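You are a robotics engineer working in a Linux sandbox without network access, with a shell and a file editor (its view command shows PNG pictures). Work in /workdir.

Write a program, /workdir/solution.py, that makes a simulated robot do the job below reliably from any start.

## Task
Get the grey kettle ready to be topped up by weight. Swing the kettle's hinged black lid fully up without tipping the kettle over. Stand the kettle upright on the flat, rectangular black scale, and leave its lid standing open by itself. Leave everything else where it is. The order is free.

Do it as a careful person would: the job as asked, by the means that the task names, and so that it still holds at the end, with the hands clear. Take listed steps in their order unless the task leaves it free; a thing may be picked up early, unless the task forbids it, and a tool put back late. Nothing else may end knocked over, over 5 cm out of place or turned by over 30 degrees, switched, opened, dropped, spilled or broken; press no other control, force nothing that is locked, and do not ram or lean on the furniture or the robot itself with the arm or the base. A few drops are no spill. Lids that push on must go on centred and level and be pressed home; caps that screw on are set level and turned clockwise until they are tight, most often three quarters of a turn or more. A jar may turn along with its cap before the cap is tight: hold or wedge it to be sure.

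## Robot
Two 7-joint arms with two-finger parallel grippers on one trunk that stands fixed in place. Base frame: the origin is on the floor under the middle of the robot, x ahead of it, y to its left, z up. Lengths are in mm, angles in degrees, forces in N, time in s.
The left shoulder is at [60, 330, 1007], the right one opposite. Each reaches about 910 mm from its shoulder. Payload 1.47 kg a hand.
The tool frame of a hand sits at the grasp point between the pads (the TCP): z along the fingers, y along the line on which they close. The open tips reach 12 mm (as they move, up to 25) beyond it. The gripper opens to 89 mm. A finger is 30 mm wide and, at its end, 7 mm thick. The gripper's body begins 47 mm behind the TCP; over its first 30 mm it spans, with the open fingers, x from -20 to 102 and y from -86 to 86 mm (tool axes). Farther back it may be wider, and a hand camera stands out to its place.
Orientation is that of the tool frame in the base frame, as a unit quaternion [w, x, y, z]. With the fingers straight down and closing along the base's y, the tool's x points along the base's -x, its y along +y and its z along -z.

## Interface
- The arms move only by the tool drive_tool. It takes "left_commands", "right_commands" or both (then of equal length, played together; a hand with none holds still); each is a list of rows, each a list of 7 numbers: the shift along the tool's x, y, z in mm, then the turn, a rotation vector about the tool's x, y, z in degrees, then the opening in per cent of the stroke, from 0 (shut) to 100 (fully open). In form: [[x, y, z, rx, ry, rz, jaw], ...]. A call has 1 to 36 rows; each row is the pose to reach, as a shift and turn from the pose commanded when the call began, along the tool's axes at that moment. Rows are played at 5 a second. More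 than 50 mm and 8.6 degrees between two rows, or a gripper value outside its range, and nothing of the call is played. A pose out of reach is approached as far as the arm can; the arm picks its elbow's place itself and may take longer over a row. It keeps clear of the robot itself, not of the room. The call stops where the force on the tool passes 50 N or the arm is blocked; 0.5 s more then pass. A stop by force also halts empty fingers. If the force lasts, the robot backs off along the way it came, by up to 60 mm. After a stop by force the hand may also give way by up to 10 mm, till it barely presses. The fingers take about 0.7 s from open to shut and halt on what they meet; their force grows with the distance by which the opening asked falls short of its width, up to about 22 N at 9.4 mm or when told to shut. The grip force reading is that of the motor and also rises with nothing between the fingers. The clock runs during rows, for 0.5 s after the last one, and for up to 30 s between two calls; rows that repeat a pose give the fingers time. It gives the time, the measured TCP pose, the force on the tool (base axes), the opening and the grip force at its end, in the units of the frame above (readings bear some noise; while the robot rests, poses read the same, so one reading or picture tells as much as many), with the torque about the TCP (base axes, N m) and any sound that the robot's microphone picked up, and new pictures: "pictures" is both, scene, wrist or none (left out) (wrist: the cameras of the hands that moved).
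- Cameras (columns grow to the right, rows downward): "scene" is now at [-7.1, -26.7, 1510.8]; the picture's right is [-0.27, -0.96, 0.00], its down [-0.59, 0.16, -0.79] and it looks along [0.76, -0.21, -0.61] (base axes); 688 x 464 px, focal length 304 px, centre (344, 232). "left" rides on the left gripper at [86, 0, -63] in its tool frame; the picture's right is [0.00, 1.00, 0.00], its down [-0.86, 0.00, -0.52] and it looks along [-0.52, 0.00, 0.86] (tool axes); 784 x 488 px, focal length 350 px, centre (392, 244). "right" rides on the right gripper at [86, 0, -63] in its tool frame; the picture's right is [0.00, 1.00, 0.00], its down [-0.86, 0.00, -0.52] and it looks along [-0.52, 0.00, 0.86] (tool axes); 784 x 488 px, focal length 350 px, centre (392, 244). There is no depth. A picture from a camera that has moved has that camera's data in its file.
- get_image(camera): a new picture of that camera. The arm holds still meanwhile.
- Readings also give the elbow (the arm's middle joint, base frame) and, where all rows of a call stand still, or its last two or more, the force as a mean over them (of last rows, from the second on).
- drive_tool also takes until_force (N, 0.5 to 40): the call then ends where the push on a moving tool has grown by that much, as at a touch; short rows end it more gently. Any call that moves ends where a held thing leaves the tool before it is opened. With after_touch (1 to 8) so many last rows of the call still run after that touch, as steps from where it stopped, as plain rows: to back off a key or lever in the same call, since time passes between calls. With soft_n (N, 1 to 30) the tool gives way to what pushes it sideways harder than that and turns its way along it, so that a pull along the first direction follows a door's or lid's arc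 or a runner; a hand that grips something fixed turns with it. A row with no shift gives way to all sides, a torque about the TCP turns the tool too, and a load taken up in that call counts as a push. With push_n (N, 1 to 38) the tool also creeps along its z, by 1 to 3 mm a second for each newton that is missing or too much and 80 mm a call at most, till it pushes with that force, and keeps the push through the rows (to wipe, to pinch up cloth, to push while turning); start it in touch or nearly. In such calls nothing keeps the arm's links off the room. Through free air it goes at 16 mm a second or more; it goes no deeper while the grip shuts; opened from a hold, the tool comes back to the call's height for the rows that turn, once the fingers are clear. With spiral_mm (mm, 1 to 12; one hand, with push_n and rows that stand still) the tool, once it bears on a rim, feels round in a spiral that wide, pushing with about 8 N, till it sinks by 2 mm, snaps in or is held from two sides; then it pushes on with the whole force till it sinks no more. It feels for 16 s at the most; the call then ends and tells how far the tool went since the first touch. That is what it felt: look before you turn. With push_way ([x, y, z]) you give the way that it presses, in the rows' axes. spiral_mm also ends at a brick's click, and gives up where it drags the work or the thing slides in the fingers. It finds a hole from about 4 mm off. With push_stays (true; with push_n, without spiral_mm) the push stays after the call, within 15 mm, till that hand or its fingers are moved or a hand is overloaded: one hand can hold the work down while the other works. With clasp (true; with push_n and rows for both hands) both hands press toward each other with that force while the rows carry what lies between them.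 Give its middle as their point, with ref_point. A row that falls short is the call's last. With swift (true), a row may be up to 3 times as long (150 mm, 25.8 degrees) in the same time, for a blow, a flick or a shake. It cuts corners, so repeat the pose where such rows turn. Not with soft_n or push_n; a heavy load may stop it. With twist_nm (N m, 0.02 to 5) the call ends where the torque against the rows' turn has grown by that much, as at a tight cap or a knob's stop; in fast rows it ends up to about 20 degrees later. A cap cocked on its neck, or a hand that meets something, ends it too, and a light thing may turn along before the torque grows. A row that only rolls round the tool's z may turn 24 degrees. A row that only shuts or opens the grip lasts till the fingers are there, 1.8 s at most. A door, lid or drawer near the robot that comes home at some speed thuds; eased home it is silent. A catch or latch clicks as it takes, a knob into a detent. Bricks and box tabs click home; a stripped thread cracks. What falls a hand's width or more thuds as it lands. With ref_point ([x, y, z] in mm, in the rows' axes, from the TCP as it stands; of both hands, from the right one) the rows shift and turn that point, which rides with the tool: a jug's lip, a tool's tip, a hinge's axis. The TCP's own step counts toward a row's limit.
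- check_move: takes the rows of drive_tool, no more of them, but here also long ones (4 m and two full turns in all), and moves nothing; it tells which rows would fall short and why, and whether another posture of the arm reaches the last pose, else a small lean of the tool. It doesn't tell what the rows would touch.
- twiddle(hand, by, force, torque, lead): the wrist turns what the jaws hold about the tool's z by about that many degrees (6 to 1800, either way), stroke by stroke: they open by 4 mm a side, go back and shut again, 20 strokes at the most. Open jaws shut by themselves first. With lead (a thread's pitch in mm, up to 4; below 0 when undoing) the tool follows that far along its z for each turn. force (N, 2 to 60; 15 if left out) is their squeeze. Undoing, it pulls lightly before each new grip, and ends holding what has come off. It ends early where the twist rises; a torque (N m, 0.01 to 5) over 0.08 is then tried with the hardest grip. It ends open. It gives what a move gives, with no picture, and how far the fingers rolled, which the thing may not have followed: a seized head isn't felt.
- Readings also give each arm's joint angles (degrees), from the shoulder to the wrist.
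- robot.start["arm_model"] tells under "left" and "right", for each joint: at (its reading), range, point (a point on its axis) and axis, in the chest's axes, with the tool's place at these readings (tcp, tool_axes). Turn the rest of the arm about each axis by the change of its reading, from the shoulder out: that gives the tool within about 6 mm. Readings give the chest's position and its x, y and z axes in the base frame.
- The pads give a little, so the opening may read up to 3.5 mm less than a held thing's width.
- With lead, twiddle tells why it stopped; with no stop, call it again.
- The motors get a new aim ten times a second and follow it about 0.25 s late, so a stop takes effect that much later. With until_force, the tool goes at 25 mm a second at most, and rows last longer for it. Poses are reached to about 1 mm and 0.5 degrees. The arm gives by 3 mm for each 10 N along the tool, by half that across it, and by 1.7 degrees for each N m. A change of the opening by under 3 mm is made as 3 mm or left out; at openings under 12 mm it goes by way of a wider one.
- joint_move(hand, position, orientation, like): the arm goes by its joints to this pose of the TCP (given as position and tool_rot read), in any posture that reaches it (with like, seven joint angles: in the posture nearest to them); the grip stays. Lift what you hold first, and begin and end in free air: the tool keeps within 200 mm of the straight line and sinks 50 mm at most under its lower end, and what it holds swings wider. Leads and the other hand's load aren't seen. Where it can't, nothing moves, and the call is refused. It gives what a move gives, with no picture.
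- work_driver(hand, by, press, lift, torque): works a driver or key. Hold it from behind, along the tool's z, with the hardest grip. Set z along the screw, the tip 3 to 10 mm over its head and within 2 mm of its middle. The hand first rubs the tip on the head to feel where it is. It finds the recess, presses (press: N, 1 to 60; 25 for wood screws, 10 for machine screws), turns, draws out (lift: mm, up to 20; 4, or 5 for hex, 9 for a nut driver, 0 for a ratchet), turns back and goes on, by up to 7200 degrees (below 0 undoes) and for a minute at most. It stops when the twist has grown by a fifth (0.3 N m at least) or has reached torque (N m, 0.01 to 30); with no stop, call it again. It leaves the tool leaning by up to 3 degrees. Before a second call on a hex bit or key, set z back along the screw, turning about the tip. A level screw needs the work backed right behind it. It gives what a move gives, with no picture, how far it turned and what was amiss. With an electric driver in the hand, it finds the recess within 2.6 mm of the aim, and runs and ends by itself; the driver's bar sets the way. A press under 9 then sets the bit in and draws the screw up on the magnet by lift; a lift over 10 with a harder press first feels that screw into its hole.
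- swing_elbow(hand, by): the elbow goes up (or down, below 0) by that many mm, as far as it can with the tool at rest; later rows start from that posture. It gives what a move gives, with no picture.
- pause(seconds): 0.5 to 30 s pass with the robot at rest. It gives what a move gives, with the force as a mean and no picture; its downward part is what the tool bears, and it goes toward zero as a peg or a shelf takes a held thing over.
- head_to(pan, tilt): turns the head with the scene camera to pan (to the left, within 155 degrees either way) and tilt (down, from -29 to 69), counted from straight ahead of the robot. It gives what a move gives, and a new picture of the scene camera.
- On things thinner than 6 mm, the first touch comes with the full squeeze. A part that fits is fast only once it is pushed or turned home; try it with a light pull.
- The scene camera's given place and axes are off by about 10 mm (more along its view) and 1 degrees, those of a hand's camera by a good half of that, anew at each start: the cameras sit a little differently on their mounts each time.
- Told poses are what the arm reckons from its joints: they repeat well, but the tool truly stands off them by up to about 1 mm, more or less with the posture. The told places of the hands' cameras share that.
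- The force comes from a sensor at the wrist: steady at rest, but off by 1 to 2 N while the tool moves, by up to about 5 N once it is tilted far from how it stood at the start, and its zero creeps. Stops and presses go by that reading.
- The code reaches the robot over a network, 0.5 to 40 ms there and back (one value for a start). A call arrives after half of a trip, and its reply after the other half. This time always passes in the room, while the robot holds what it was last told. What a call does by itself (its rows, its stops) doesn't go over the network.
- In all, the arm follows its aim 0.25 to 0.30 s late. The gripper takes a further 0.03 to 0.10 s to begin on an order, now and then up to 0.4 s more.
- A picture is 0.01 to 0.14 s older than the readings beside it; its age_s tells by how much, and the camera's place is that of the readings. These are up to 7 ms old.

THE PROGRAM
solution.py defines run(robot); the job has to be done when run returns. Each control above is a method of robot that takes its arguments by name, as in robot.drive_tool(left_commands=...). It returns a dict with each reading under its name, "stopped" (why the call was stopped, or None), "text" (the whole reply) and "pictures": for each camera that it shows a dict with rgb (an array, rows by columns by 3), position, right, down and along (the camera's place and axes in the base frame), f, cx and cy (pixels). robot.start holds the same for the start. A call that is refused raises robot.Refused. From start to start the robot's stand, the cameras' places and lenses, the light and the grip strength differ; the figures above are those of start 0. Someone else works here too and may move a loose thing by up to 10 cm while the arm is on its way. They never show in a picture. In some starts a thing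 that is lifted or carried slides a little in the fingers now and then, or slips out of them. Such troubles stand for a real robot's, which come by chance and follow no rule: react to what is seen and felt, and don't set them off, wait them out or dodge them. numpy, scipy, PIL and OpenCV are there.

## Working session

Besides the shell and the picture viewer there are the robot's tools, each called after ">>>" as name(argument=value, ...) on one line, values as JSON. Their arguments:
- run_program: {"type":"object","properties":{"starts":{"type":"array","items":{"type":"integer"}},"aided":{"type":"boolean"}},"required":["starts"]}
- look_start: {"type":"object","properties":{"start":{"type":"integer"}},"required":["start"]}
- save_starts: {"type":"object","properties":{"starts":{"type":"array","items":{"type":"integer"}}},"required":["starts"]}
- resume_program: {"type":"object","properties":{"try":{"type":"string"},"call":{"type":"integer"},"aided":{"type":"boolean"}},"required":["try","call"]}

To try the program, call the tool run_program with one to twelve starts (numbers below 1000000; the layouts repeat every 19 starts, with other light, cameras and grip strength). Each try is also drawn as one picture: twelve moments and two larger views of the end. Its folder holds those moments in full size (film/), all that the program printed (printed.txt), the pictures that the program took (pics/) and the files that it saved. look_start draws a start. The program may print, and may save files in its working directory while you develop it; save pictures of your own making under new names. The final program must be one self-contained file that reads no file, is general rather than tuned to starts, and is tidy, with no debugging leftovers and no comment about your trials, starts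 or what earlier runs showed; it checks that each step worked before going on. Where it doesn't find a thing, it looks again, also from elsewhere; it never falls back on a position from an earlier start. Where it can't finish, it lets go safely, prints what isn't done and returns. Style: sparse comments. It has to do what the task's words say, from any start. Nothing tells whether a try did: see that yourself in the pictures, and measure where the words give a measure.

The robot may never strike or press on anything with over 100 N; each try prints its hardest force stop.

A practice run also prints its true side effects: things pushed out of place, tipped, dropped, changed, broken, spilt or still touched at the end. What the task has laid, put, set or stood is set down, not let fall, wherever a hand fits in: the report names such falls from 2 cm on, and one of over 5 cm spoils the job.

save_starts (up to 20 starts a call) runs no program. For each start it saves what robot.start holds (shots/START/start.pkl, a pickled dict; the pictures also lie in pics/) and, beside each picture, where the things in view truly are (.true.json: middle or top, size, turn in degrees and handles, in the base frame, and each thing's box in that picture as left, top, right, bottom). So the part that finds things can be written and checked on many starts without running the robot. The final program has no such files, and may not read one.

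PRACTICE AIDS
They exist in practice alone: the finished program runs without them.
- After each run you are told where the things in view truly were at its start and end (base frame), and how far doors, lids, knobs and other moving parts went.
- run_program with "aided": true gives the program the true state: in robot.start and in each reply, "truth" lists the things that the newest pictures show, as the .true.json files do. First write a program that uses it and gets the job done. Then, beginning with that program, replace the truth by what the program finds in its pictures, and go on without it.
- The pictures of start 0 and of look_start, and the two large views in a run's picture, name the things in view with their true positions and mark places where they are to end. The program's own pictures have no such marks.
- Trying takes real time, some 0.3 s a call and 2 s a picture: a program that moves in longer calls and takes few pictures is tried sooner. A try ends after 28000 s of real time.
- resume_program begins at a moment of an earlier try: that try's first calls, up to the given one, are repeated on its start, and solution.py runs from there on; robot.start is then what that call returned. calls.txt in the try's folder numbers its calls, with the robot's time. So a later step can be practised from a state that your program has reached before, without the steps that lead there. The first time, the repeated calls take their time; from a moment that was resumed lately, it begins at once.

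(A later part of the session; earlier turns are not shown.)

View /workdir/dev/m121.png

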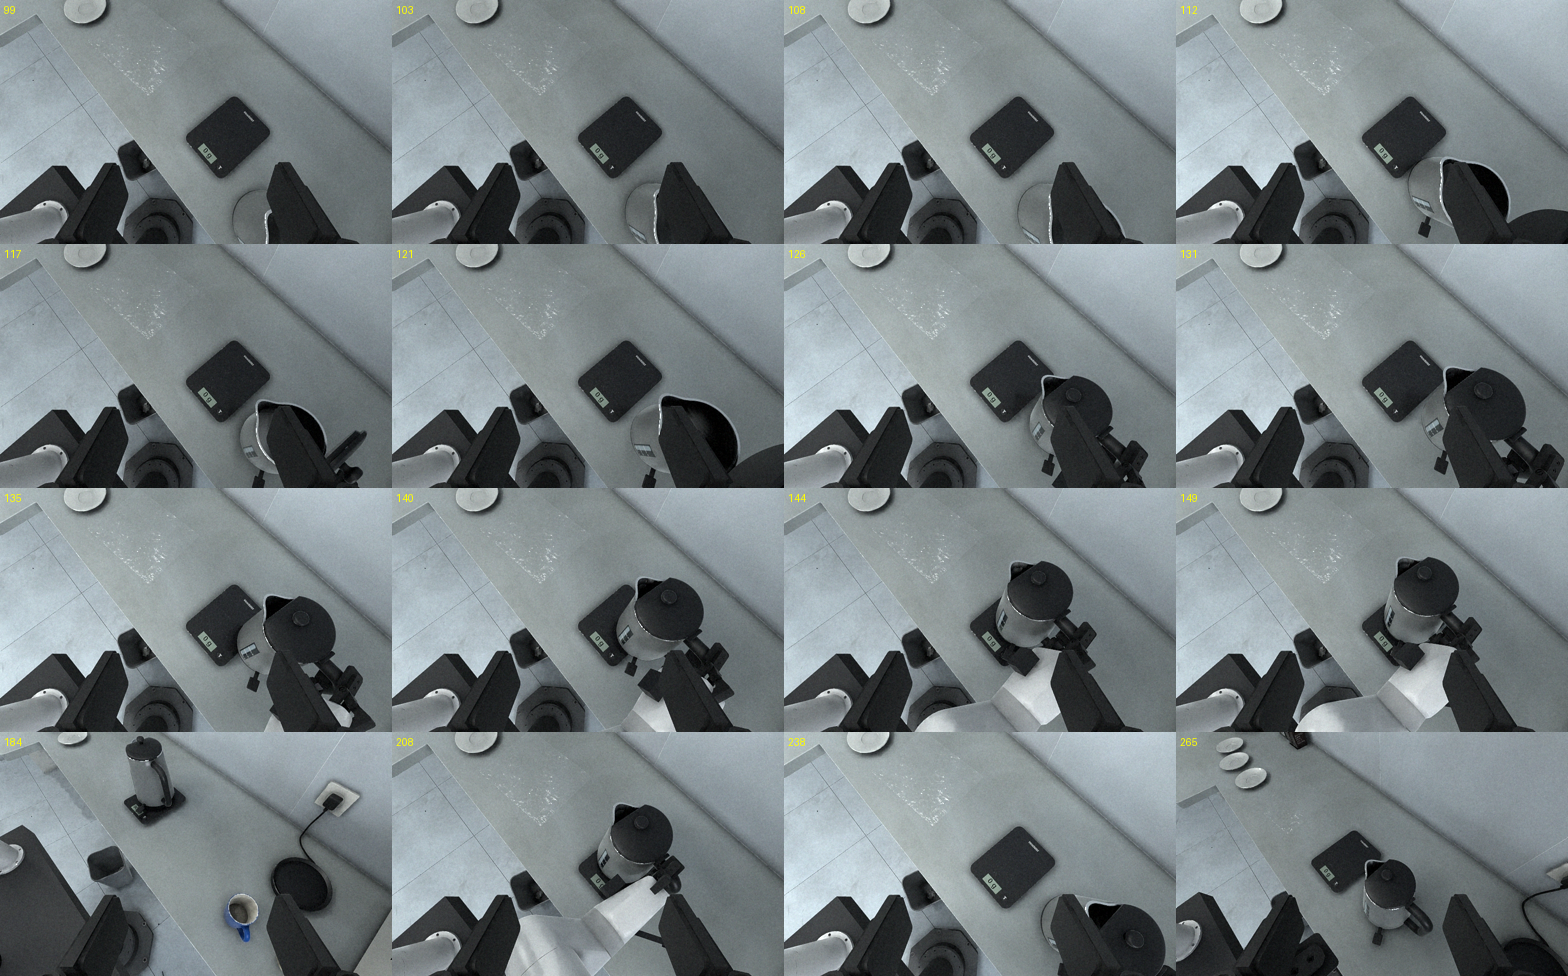

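>>> run_program(starts=[124,125,126,127,128,129,130,131,132,133,134,135], aided=false)

```text
start 124: the program ran to its end; ended at 140 s after 101 calls; force stops 0; side effects: none; picture: runs/029_start124/film.png
truly, at the start (base frame, mm): kettle lid middle [613.0, -87.0, 972.0], turned to -0.0 degrees (shut 0.0, open 82.0); kettle middle [614.0, -115.0, 871.0], turned -87.0 degrees; kitchen scale pan top [618.0, 137.0, 791.0], turned -87.0 degrees; kitchen scale tare button middle [517.0, 76.0, 792.0], slid to -0.0 (shut 0.0, open 2.0)
truly, at the end (base frame, mm): kettle lid middle [622.0, 83.0, 1047.0], turned to 81.8 degrees (shut 0.0, open 82.0); kettle middle [621.0, 105.0, 889.0], turned -87.0 degrees; kettle switch middle [525.0, 76.0, 813.0], turned to 0.0 degrees (shut 0.0, open 14.0); kitchen scale tare button middle [517.0, 76.0, 792.0], slid to -0.0 (shut 0.0, open 2.0); mug middle [542.0, -428.0, 820.0], turned -122.0 degrees; kitchen scale middle [600.0, 136.0, 782.0], turned -87.0 degrees
truly, parts that move: kettle lid turns from 0 (shut) to 82 (open) degrees: -0 at the start, -0 to 82 on the way, 81.8 at the end; kitchen scale tare button slides from 0 (shut) to 2 (open) mm: -0 at the start, -0 to -0 on the way, -0 at the end; kettle switch turns from 0 (shut) to 14 (open) degrees: -0 at the start, -0 to -0 on the way, 0 at the end; top cutlery unit drawer slides from 0 (shut) to 437 (open) mm: 0 at the start, 0 to 0 on the way, 0 at the end
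Done: the kettle stands on the scale with its lid up.

start 125: the program ran to its end; ended at 133 s after 97 calls; force stops 0; side effects: none; picture: runs/029_start125/film.png
truly, at the start (base frame, mm): kettle lid middle [593.0, -106.0, 972.0], turned to -0.0 degrees (shut 0.0, open 82.0); kettle middle [591.0, -134.0, 871.0], turned -91.0 degrees; kitchen scale pan top [615.0, 117.0, 791.0], turned -91.0 degrees; kettle switch middle [494.0, -155.0, 795.0], turned to -0.0 degrees (shut 0.0, open 14.0); kitchen scale tare button middle [510.0, 65.0, 792.0], slid to -0.0 (shut 0.0, open 2.0)
truly, at the end (base frame, mm): kettle lid middle [617.0, 64.0, 1047.0], turned to 81.8 degrees (shut 0.0, open 82.0); kettle middle [617.0, 86.0, 889.0], turned -91.0 degrees; kettle switch middle [520.0, 64.0, 813.0], turned to 0.0 degrees (shut 0.0, open 14.0); kitchen scale tare button middle [510.0, 65.0, 792.0], slid to -0.0 (shut 0.0, open 2.0); mug middle [494.0, -440.0, 820.0], turned -126.0 degrees; kitchen scale middle [597.0, 118.0, 782.0], turned -91.0 degrees
truly, parts that move: kettle lid turns from 0 (shut) to 82 (open) degrees: -0 at the start, -0 to 82 on the way, 81.8 at the end; kettle switch turns from 0 (shut) to 14 (open) degrees: -0 at the start, -0 to -0 on the way, 0 at the end; kitchen scale tare button slides from 0 (shut) to 2 (open) mm: -0 at the start, -0 to -0 on the way, -0 at the end; top cutlery unit drawer slides from 0 (shut) to 437 (open) mm: 0 at the start, 0 to 0 on the way, 0 at the end
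Done: the kettle stands on the scale with its lid up.

start 126: the program ran to its end; ended at 159 s after 117 calls; force stops 0; side effects: none; picture: runs/029_start126/film.png
truly, at the start (base frame, mm): kettle lid middle [651.0, -23.0, 972.0], turned to -0.0 degrees (shut 0.0, open 82.0); kettle middle [652.0, -51.0, 871.0], turned -86.0 degrees; kitchen scale pan top [653.0, 201.0, 791.0], turned -86.0 degrees
truly, at the end (base frame, mm): kettle lid middle [659.0, 151.0, 1047.0], turned to 81.8 degrees (shut 0.0, open 82.0); kettle middle [656.0, 172.0, 889.0], turned -85.0 degrees; kettle switch middle [562.0, 139.0, 813.0], turned to 0.0 degrees (shut 0.0, open 14.0); kitchen scale tare button middle [553.0, 139.0, 792.0], slid to -0.0 (shut 0.0, open 2.0); mug middle [583.0, -365.0, 820.0], turned -121.0 degrees; kitchen scale middle [635.0, 199.0, 782.0], turned -86.0 degrees; mug middle [615.0, -534.0, 820.0], turned -146.0 degrees; tea box middle [928.0, -422.0, 1419.0], turned -79.0 degrees
truly, parts that move: kettle lid turns from 0 (shut) to 82 (open) degrees: -0 at the start, -0 to 82 on the way, 81.8 at the end; kitchen scale tare button slides from 0 (shut) to 2 (open) mm: -0 at the start, -0 to -0 on the way, -0 at the end; kettle switch turns from 0 (shut) to 14 (open) degrees: -0 at the start, -0 to -0 on the way, 0 at the end; top cutlery unit drawer slides from 0 (shut) to 437 (open) mm: 0 at the start, 0 to 0 on the way, 0 at the end
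Setback: the kettle is not as it was.
Done: the kettle stands on the scale with its lid up.

start 127: the program ran to its end; ended at 135 s after 97 calls; force stops 0; side effects: none; picture: runs/029_start127/film.png
truly, at the start (base frame, mm): kettle lid middle [581.0, -59.0, 972.0], turned to -0.0 degrees (shut 0.0, open 82.0); kettle middle [580.0, -87.0, 871.0], turned -91.0 degrees; kitchen scale pan top [603.0, 164.0, 791.0], turned -91.0 degrees; kitchen scale tare button middle [498.0, 112.0, 792.0], slid to -0.0 (shut 0.0, open 2.0)
truly, at the end (base frame, mm): kettle lid middle [604.0, 112.0, 1047.0], turned to 81.8 degrees (shut 0.0, open 82.0); kettle middle [604.0, 133.0, 889.0], turned -92.0 degrees; kettle switch middle [507.0, 112.0, 813.0], turned to 0.0 degrees (shut 0.0, open 14.0); kitchen scale tare button middle [498.0, 112.0, 792.0], slid to -0.0 (shut 0.0, open 2.0); mug middle [483.0, -393.0, 820.0], turned -126.0 degrees; kitchen scale middle [585.0, 165.0, 782.0], turned -91.0 degrees
truly, parts that move: kettle lid turns from 0 (shut) to 82 (open) degrees: -0 at the start, -0 to 81.9 on the way, 81.8 at the end; kitchen scale tare button slides from 0 (shut) to 2 (open) mm: -0 at the start, -0 to -0 on the way, -0 at the end; kettle switch turns from 0 (shut) to 14 (open) degrees: -0 at the start, -0 to -0 on the way, 0 at the end; top cutlery unit drawer slides from 0 (shut) to 437 (open) mm: 0 at the start, 0 to 0 on the way, 0 at the end
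Done: the kettle stands on the scale with its lid up.

start 128: the program ran to its end; ended at 146 s after 109 calls; force stops 0; side effects: none; picture: runs/029_start128/film.png
truly, at the start (base frame, mm): kettle lid middle [608.0, -109.0, 972.0], turned to -0.0 degrees (shut 0.0, open 82.0); kettle middle [608.0, -137.0, 871.0], turned -89.0 degrees; kitchen scale pan top [621.0, 115.0, 791.0], turned -89.0 degrees
truly, at the end (base frame, mm): kettle lid middle [622.0, 62.0, 1047.0], turned to 81.9 degrees (shut 0.0, open 82.0); kettle middle [622.0, 84.0, 889.0], turned -90.0 degrees; kettle switch middle [525.0, 61.0, 813.0], turned to 0.0 degrees (shut 0.0, open 14.0); kitchen scale tare button middle [518.0, 58.0, 792.0], slid to -0.0 (shut 0.0, open 2.0); mug middle [523.0, -447.0, 820.0], turned -124.0 degrees; kitchen scale middle [603.0, 115.0, 782.0], turned -89.0 degrees
truly, parts that move: kettle lid turns from 0 (shut) to 82 (open) degrees: -0 at the start, -0 to 82 on the way, 81.9 at the end; kitchen scale tare button slides from 0 (shut) to 2 (open) mm: -0 at the start, -0 to -0 on the way, -0 at the end; kettle switch turns from 0 (shut) to 14 (open) degrees: -0 at the start, -0 to -0 on the way, 0 at the end
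Setback: the kettle is not as it was.
Done: the kettle stands on the scale with its lid up.

start 129: the program ran to its end; ended at 166 s after 122 calls; force stops 0; side effects: none; picture: runs/029_start129/film.png
truly, at the start (base frame, mm): kettle lid middle [614.0, -140.0, 972.0], turned to -0.0 degrees (shut 0.0, open 82.0); kettle middle [612.0, -167.0, 871.0], turned -95.0 degrees; kitchen scale pan top [650.0, 82.0, 791.0], turned -95.0 degrees
truly, at the end (base frame, mm): kettle lid middle [642.0, 30.0, 1047.0], turned to 81.8 degrees (shut 0.0, open 82.0); kettle middle [646.0, 51.0, 889.0], turned -101.0 degrees; kettle switch middle [546.0, 46.0, 813.0], turned to 0.0 degrees (shut 0.0, open 14.0); kitchen scale tare button middle [542.0, 35.0, 792.0], slid to -0.0 (shut 0.0, open 2.0); mug middle [497.0, -468.0, 820.0], turned -130.0 degrees; kitchen scale middle [632.0, 83.0, 782.0], turned -95.0 degrees
truly, parts that move: kettle lid turns from 0 (shut) to 82 (open) degrees: -0 at the start, -0 to 82 on the way, 81.8 at the end; kitchen scale tare button slides from 0 (shut) to 2 (open) mm: -0 at the start, -0 to -0 on the way, -0 at the end; kettle switch turns from 0 (shut) to 14 (open) degrees: -0 at the start, -0 to -0 on the way, 0 at the end
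Setback: the kettle is not as it was.
Done: the kettle stands on the scale with its lid up.

start 130: the program ran to its end; ended at 136 s after 97 calls; force stops 0; side effects: none; picture: runs/029_start130/film.png
truly, at the start (base frame, mm): kettle lid middle [582.0, -98.0, 972.0], turned to -0.0 degrees (shut 0.0, open 82.0); kettle middle [579.0, -126.0, 871.0], turned -97.0 degrees; kitchen scale pan top [627.0, 121.0, 791.0], turned -97.0 degrees; kitchen scale tare button middle [517.0, 79.0, 792.0], slid to -0.0 (shut 0.0, open 2.0)
truly, at the end (base frame, mm): kettle lid middle [623.0, 70.0, 1047.0], turned to 81.8 degrees (shut 0.0, open 82.0); kettle middle [625.0, 92.0, 889.0], turned -97.0 degrees; kettle switch middle [526.0, 79.0, 813.0], turned to 0.0 degrees (shut 0.0, open 14.0); kitchen scale tare button middle [517.0, 79.0, 792.0], slid to -0.0 (shut 0.0, open 2.0); mug middle [452.0, -422.0, 820.0], turned -132.0 degrees; kitchen scale middle [609.0, 124.0, 782.0], turned -97.0 degrees
truly, parts that move: kettle lid turns from 0 (shut) to 82 (open) degrees: -0 at the start, -0 to 82 on the way, 81.8 at the end; kitchen scale tare button slides from 0 (shut) to 2 (open) mm: -0 at the start, -0 to -0 on the way, -0 at the end; kettle switch turns from 0 (shut) to 14 (open) degrees: -0 at the start, -0 to -0 on the way, 0 at the end; top cutlery unit drawer slides from 0 (shut) to 437 (open) mm: 0 at the start, 0 to 0 on the way, 0 at the end
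Done: the kettle stands on the scale with its lid up.

start 131: the program ran to its end; ended at 141 s after 105 calls; force stops 0; side effects: none; picture: runs/029_start131/film.png
truly, at the start (base frame, mm): kettle lid middle [595.0, -115.0, 972.0], turned to -0.0 degrees (shut 0.0, open 82.0); kettle middle [594.0, -143.0, 871.0], turned -91.0 degrees; kitchen scale pan top [614.0, 108.0, 791.0], turned -91.0 degrees
truly, at the end (base frame, mm): kettle lid middle [613.0, 58.0, 1047.0], turned to 82.0 degrees (shut 0.0, open 82.0); kettle middle [614.0, 80.0, 889.0], turned -95.0 degrees; kettle switch middle [516.0, 64.0, 813.0], turned to 0.0 degrees (shut 0.0, open 14.0); kitchen scale tare button middle [510.0, 54.0, 792.0], slid to -0.0 (shut 0.0, open 2.0); mug middle [501.0, -451.0, 820.0], turned -126.0 degrees; kitchen scale middle [596.0, 108.0, 782.0], turned -91.0 degrees
truly, parts that move: kettle lid turns from 0 (shut) to 82 (open) degrees: -0 at the start, -0 to 82 on the way, 82 at the end; kitchen scale tare button slides from 0 (shut) to 2 (open) mm: -0 at the start, -0 to -0 on the way, -0 at the end; kettle switch turns from 0 (shut) to 14 (open) degrees: -0 at the start, -0 to -0 on the way, 0 at the end; top cutlery unit drawer slides from 0 (shut) to 437 (open) mm: 0 at the start, 0 to 0 on the way, 0 at the end
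Done: the kettle stands on the scale with its lid up.

start 132: the program ran to its end; ended at 171 s after 125 calls; force stops 0; side effects: none; picture: runs/029_start132/film.png
truly, at the start (base frame, mm): kettle lid middle [602.0, -94.0, 972.0], turned to -0.0 degrees (shut 0.0, open 82.0); kettle middle [600.0, -122.0, 871.0], turned -93.0 degrees; kitchen scale pan top [632.0, 129.0, 791.0], turned -93.0 degrees
truly, at the end (base frame, mm): kettle lid middle [622.0, 78.0, 1047.0], turned to 81.7 degrees (shut 0.0, open 82.0); kettle middle [626.0, 99.0, 889.0], turned -102.0 degrees; kettle switch middle [526.0, 95.0, 813.0], turned to 0.0 degrees (shut 0.0, open 14.0); kitchen scale tare button middle [525.0, 79.0, 792.0], slid to -0.0 (shut 0.0, open 2.0); mug middle [493.0, -425.0, 820.0], turned -128.0 degrees; kitchen scale middle [614.0, 130.0, 782.0], turned -93.0 degrees
truly, parts that move: kettle lid turns from 0 (shut) to 82 (open) degrees: -0 at the start, -0 to 82 on the way, 81.7 at the end; kitchen scale tare button slides from 0 (shut) to 2 (open) mm: -0 at the start, -0 to -0 on the way, -0 at the end; kettle switch turns from 0 (shut) to 14 (open) degrees: -0 at the start, -0 to -0 on the way, 0 at the end; top cutlery unit drawer slides from 0 (shut) to 437 (open) mm: 0 at the start, 0 to 0 on the way, 0 at the end
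Setback: the kettle is not as it was.
Done: the kettle stands on the scale with its lid up.

start 133: the program ran to its end; ended at 140 s after 105 calls; force stops 0; side effects: none; picture: runs/029_start133/film.png
truly, at the start (base frame, mm): kettle lid middle [639.0, -139.0, 972.0], turned to -0.0 degrees (shut 0.0, open 82.0); kettle middle [636.0, -167.0, 871.0], turned -95.0 degrees; kitchen scale pan top [675.0, 82.0, 791.0], turned -95.0 degrees
truly, at the end (base frame, mm): kettle lid middle [668.0, 29.0, 1047.0], turned to 81.8 degrees (shut 0.0, open 82.0); kettle middle [671.0, 51.0, 889.0], turned -99.0 degrees; kettle switch middle [572.0, 42.0, 813.0], turned to 0.0 degrees (shut 0.0, open 14.0); mug middle [520.0, -467.0, 820.0], turned -130.0 degrees; kitchen scale tare button middle [567.0, 36.0, 792.0], slid to -0.0 (shut 0.0, open 2.0); tea box middle [852.0, -575.0, 1419.0], turned -88.0 degrees; kitchen scale middle [657.0, 83.0, 782.0], turned -95.0 degrees
truly, parts that move: kettle lid turns from 0 (shut) to 82 (open) degrees: -0 at the start, -0 to 82 on the way, 81.8 at the end; kitchen scale tare button slides from 0 (shut) to 2 (open) mm: -0 at the start, -0 to -0 on the way, -0 at the end; kettle switch turns from 0 (shut) to 14 (open) degrees: -0 at the start, -0 to -0 on the way, 0 at the end; top cutlery unit drawer slides from 0 (shut) to 437 (open) mm: 0 at the start, 0 to 0 on the way, 0 at the end
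Done: the kettle stands on the scale with its lid up.

start 134: the program ran to its end; ended at 146 s after 105 calls; force stops 0; side effects: none; picture: runs/029_start134/film.png
truly, at the start (base frame, mm): kettle lid middle [576.0, -69.0, 972.0], turned to -0.0 degrees (shut 0.0, open 82.0); kettle middle [574.0, -97.0, 871.0], turned -94.0 degrees; kitchen scale pan top [609.0, 153.0, 791.0], turned -94.0 degrees
truly, at the end (base frame, mm): kettle lid middle [604.0, 101.0, 1047.0], turned to 81.8 degrees (shut 0.0, open 82.0); kettle middle [605.0, 122.0, 889.0], turned -95.0 degrees; kettle switch middle [507.0, 107.0, 813.0], turned to 0.0 degrees (shut 0.0, open 14.0); kitchen scale tare button middle [502.0, 105.0, 792.0], slid to -0.0 (shut 0.0, open 2.0); mug middle [462.0, -398.0, 820.0], turned -129.0 degrees; tea box middle [796.0, -502.0, 1419.0], turned -87.0 degrees; kitchen scale middle [591.0, 154.0, 782.0], turned -94.0 degrees
truly, parts that move: kettle lid turns from 0 (shut) to 82 (open) degrees: -0 at the start, -0 to 82 on the way, 81.8 at the end; kitchen scale tare button slides from 0 (shut) to 2 (open) mm: -0 at the start, -0 to -0 on the way, -0 at the end; kettle switch turns from 0 (shut) to 14 (open) degrees: -0 at the start, -0 to -0 on the way, 0 at the end; top cutlery unit drawer slides from 0 (shut) to 437 (open) mm: 0 at the start, 0 to 0 on the way, 0 at the end
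Done: the kettle stands on the scale with its lid up.

start 135: the program ran to its end; ended at 469 s after 334 calls; force stops 0; side effects: none; picture: runs/029_start135/film.png
truly, at the start (base frame, mm): kettle lid middle [603.0, -151.0, 972.0], turned to -0.0 degrees (shut 0.0, open 82.0); kettle middle [601.0, -179.0, 871.0], turned -93.0 degrees; kitchen scale pan top [634.0, 71.0, 791.0], turned -93.0 degrees
truly, at the end (base frame, mm): kettle lid middle [625.0, 14.0, 1047.0], turned to 81.8 degrees (shut 0.0, open 82.0); kettle middle [628.0, 36.0, 889.0], turned -101.0 degrees; kettle switch middle [529.0, 30.0, 813.0], turned to 0.0 degrees (shut 0.0, open 14.0); kitchen scale tare button middle [527.0, 22.0, 792.0], slid to -0.0 (shut 0.0, open 2.0); mug middle [493.0, -482.0, 820.0], turned -128.0 degrees; tea box middle [827.0, -582.0, 1419.0], turned -86.0 degrees; kitchen scale middle [616.0, 72.0, 782.0], turned -93.0 degrees
truly, parts that move: kettle lid turns from 0 (shut) to 82 (open) degrees: -0 at the start, -0 to 82 on the way, 81.8 at the end; kitchen scale tare button slides from 0 (shut) to 2 (open) mm: -0 at the start, -0 to -0 on the way, -0 at the end; kettle switch turns from 0 (shut) to 14 (open) degrees: -0 at the start, -0 to -0 on the way, 0 at the end; top cutlery unit drawer slides from 0 (shut) to 437 (open) mm: 0 at the start, 0 to 0 on the way, 0 at the end
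Setback: the kettle slipped from the fingers.
Setback: the kettle slipped from the fingers.
Done: the kettle stands on the scale with its lid up.
```

View /workdir/runs/029_start135/film.png

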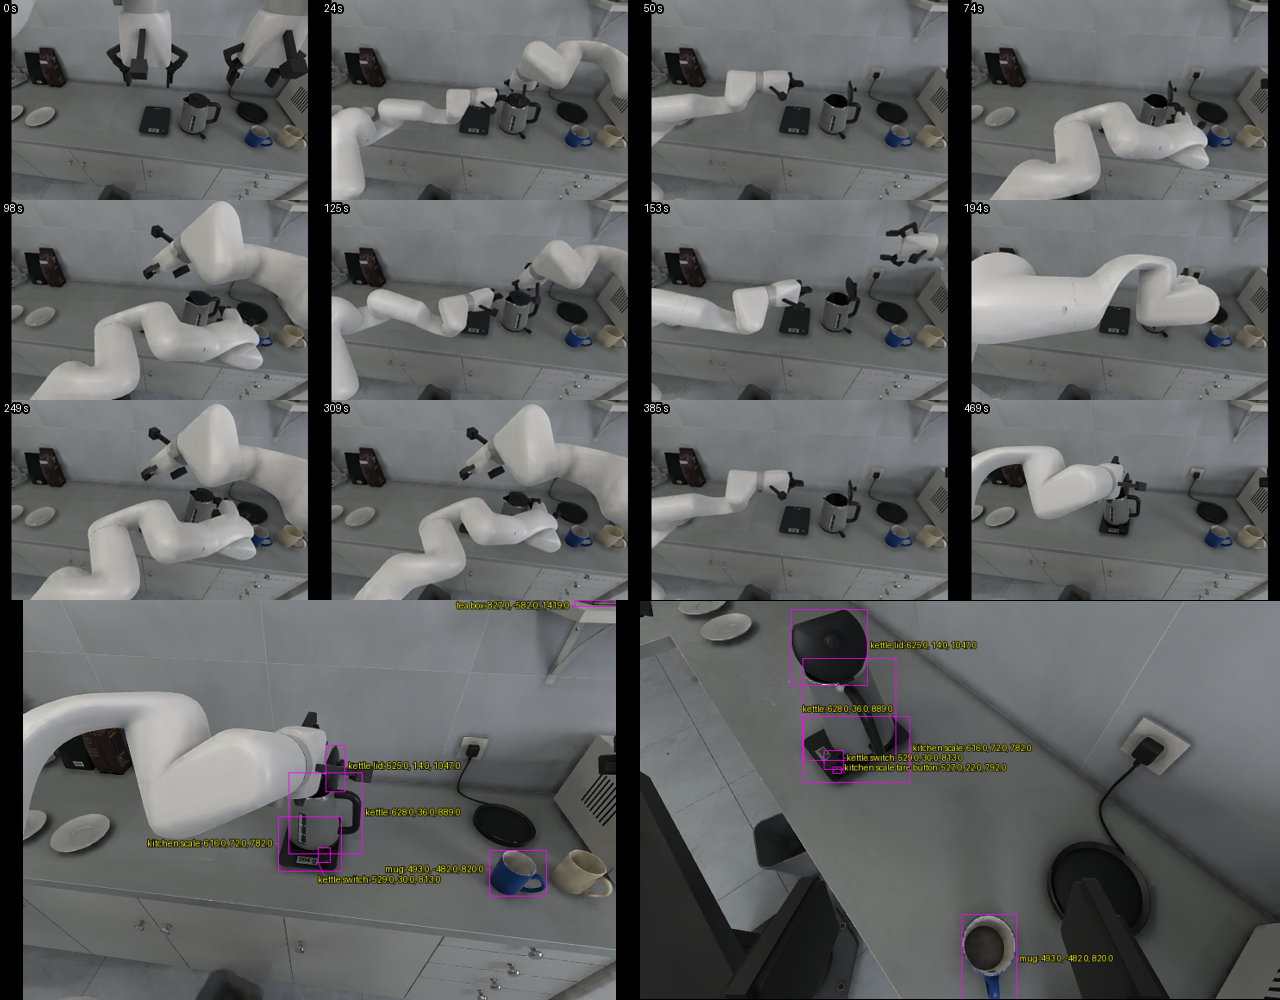

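```bash
cd /workdir/runs/029_start135 && ls pics | grep png | tr '\n' ' '; python3 - <<'EOF'
from PIL import Image, ImageDraw
import glob,os
fs=sorted(glob.glob('pics/*_right.png'))
fs=[f for f in fs if os.path.exists('pics/%03d_left.png'%(int(f[5:8])-1))]
print(len(fs))
W,H=314,195
C=6
im=Image.new('RGB',(W*C,H*((len(fs)+C-1)//C)))
for i,f in enumerate(fs):
    p=Image.open(f).convert('RGB').resize((W,H)).point(lambda v:min(255,int(v*1.3)))
    ImageDraw.Draw(p).text((4,4),f[5:8],fill='red')
    im.paste(p,(W*(i%C),H*(i//C)))
im.save('/workdir/dev/m135.png')
EOF
```

```text
000_left.png 000_right.png 000_scene.png 001_left.png 002_right.png 011_right.png 015_right.png 018_right.png 020_right.png 026_right.png 029_right.png 043_left.png 044_right.png 053_left.png 056_left.png 059_left.png 061_left.png 065_left.png 071_left.png 072_right.png 089_left.png 090_right.png 099_right.png 103_right.png 106_right.png 108_right.png 114_right.png 116_right.png 129_left.png 130_right.png 138_left.png 142_right.png 150_left.png 151_right.png 159_left.png 162_left.png 164_left.png 167_left.png 170_left.png 175_left.png 176_right.png 179_left.png 180_right.png 183_left.png 184_right.png 188_left.png 189_right.png 192_left.png 193_right.png 208_left.png 209_right.png 225_left.png 228_left.png 231_left.png 233_left.png 236_left.png 241_left.png 242_right.png 245_left.png 246_right.png 270_left.png 271_right.png 279_right.png 283_right.png 285_right.png 287_right.png 292_right.png 294_right.png 306_left.png 307_right.png 315_left.png 318_left.png 320_left.png 322_left.png 326_left.png 330_left.png 331_right.png 334_left.png 335_right.png 338_left.png 339_right.png 343_left.png 344_right.png 347_left.png 348_right.png 351_left.png 352_right.png 355_left.png 356_right.png 375_left.png 376_right.png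 24
```

View /workdir/dev/m135.png

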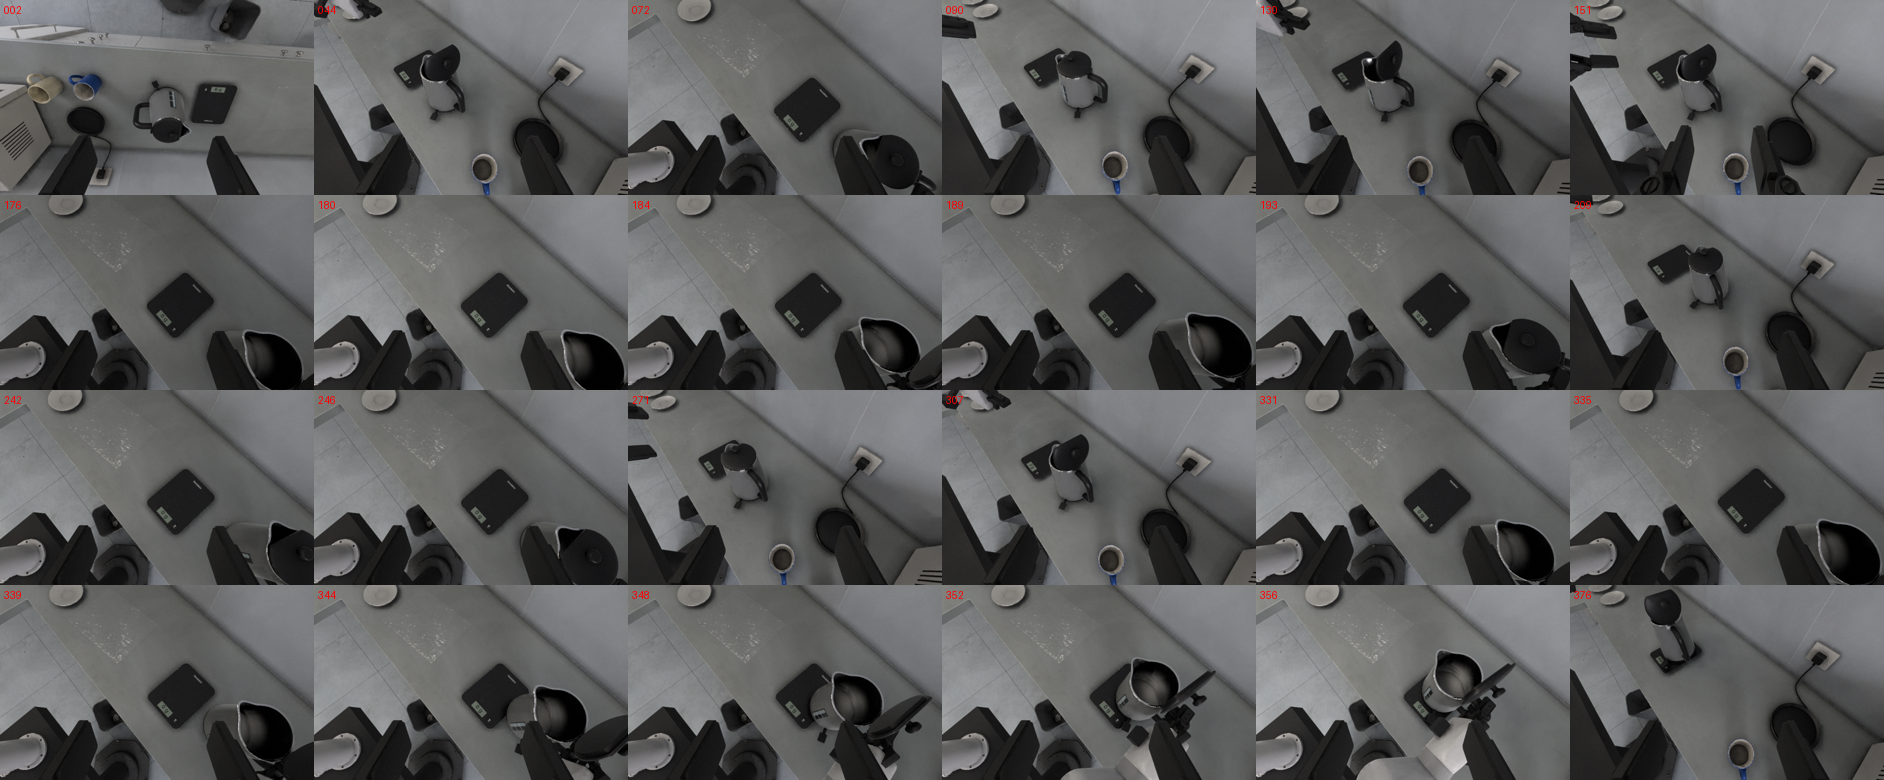

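```bash
cd /workdir && cmp solution.py runs/029_start135/solution.py && cmp solution.py runs/028_start112/solution.py && echo same && cat runs/02[89]_start*/printed.txt | sort | uniq -c
```

```text
same
     24 Done: the kettle stands on the scale with its lid up.
     11 Setback: the kettle is not as it was.
      2 Setback: the kettle slipped from the fingers.
```

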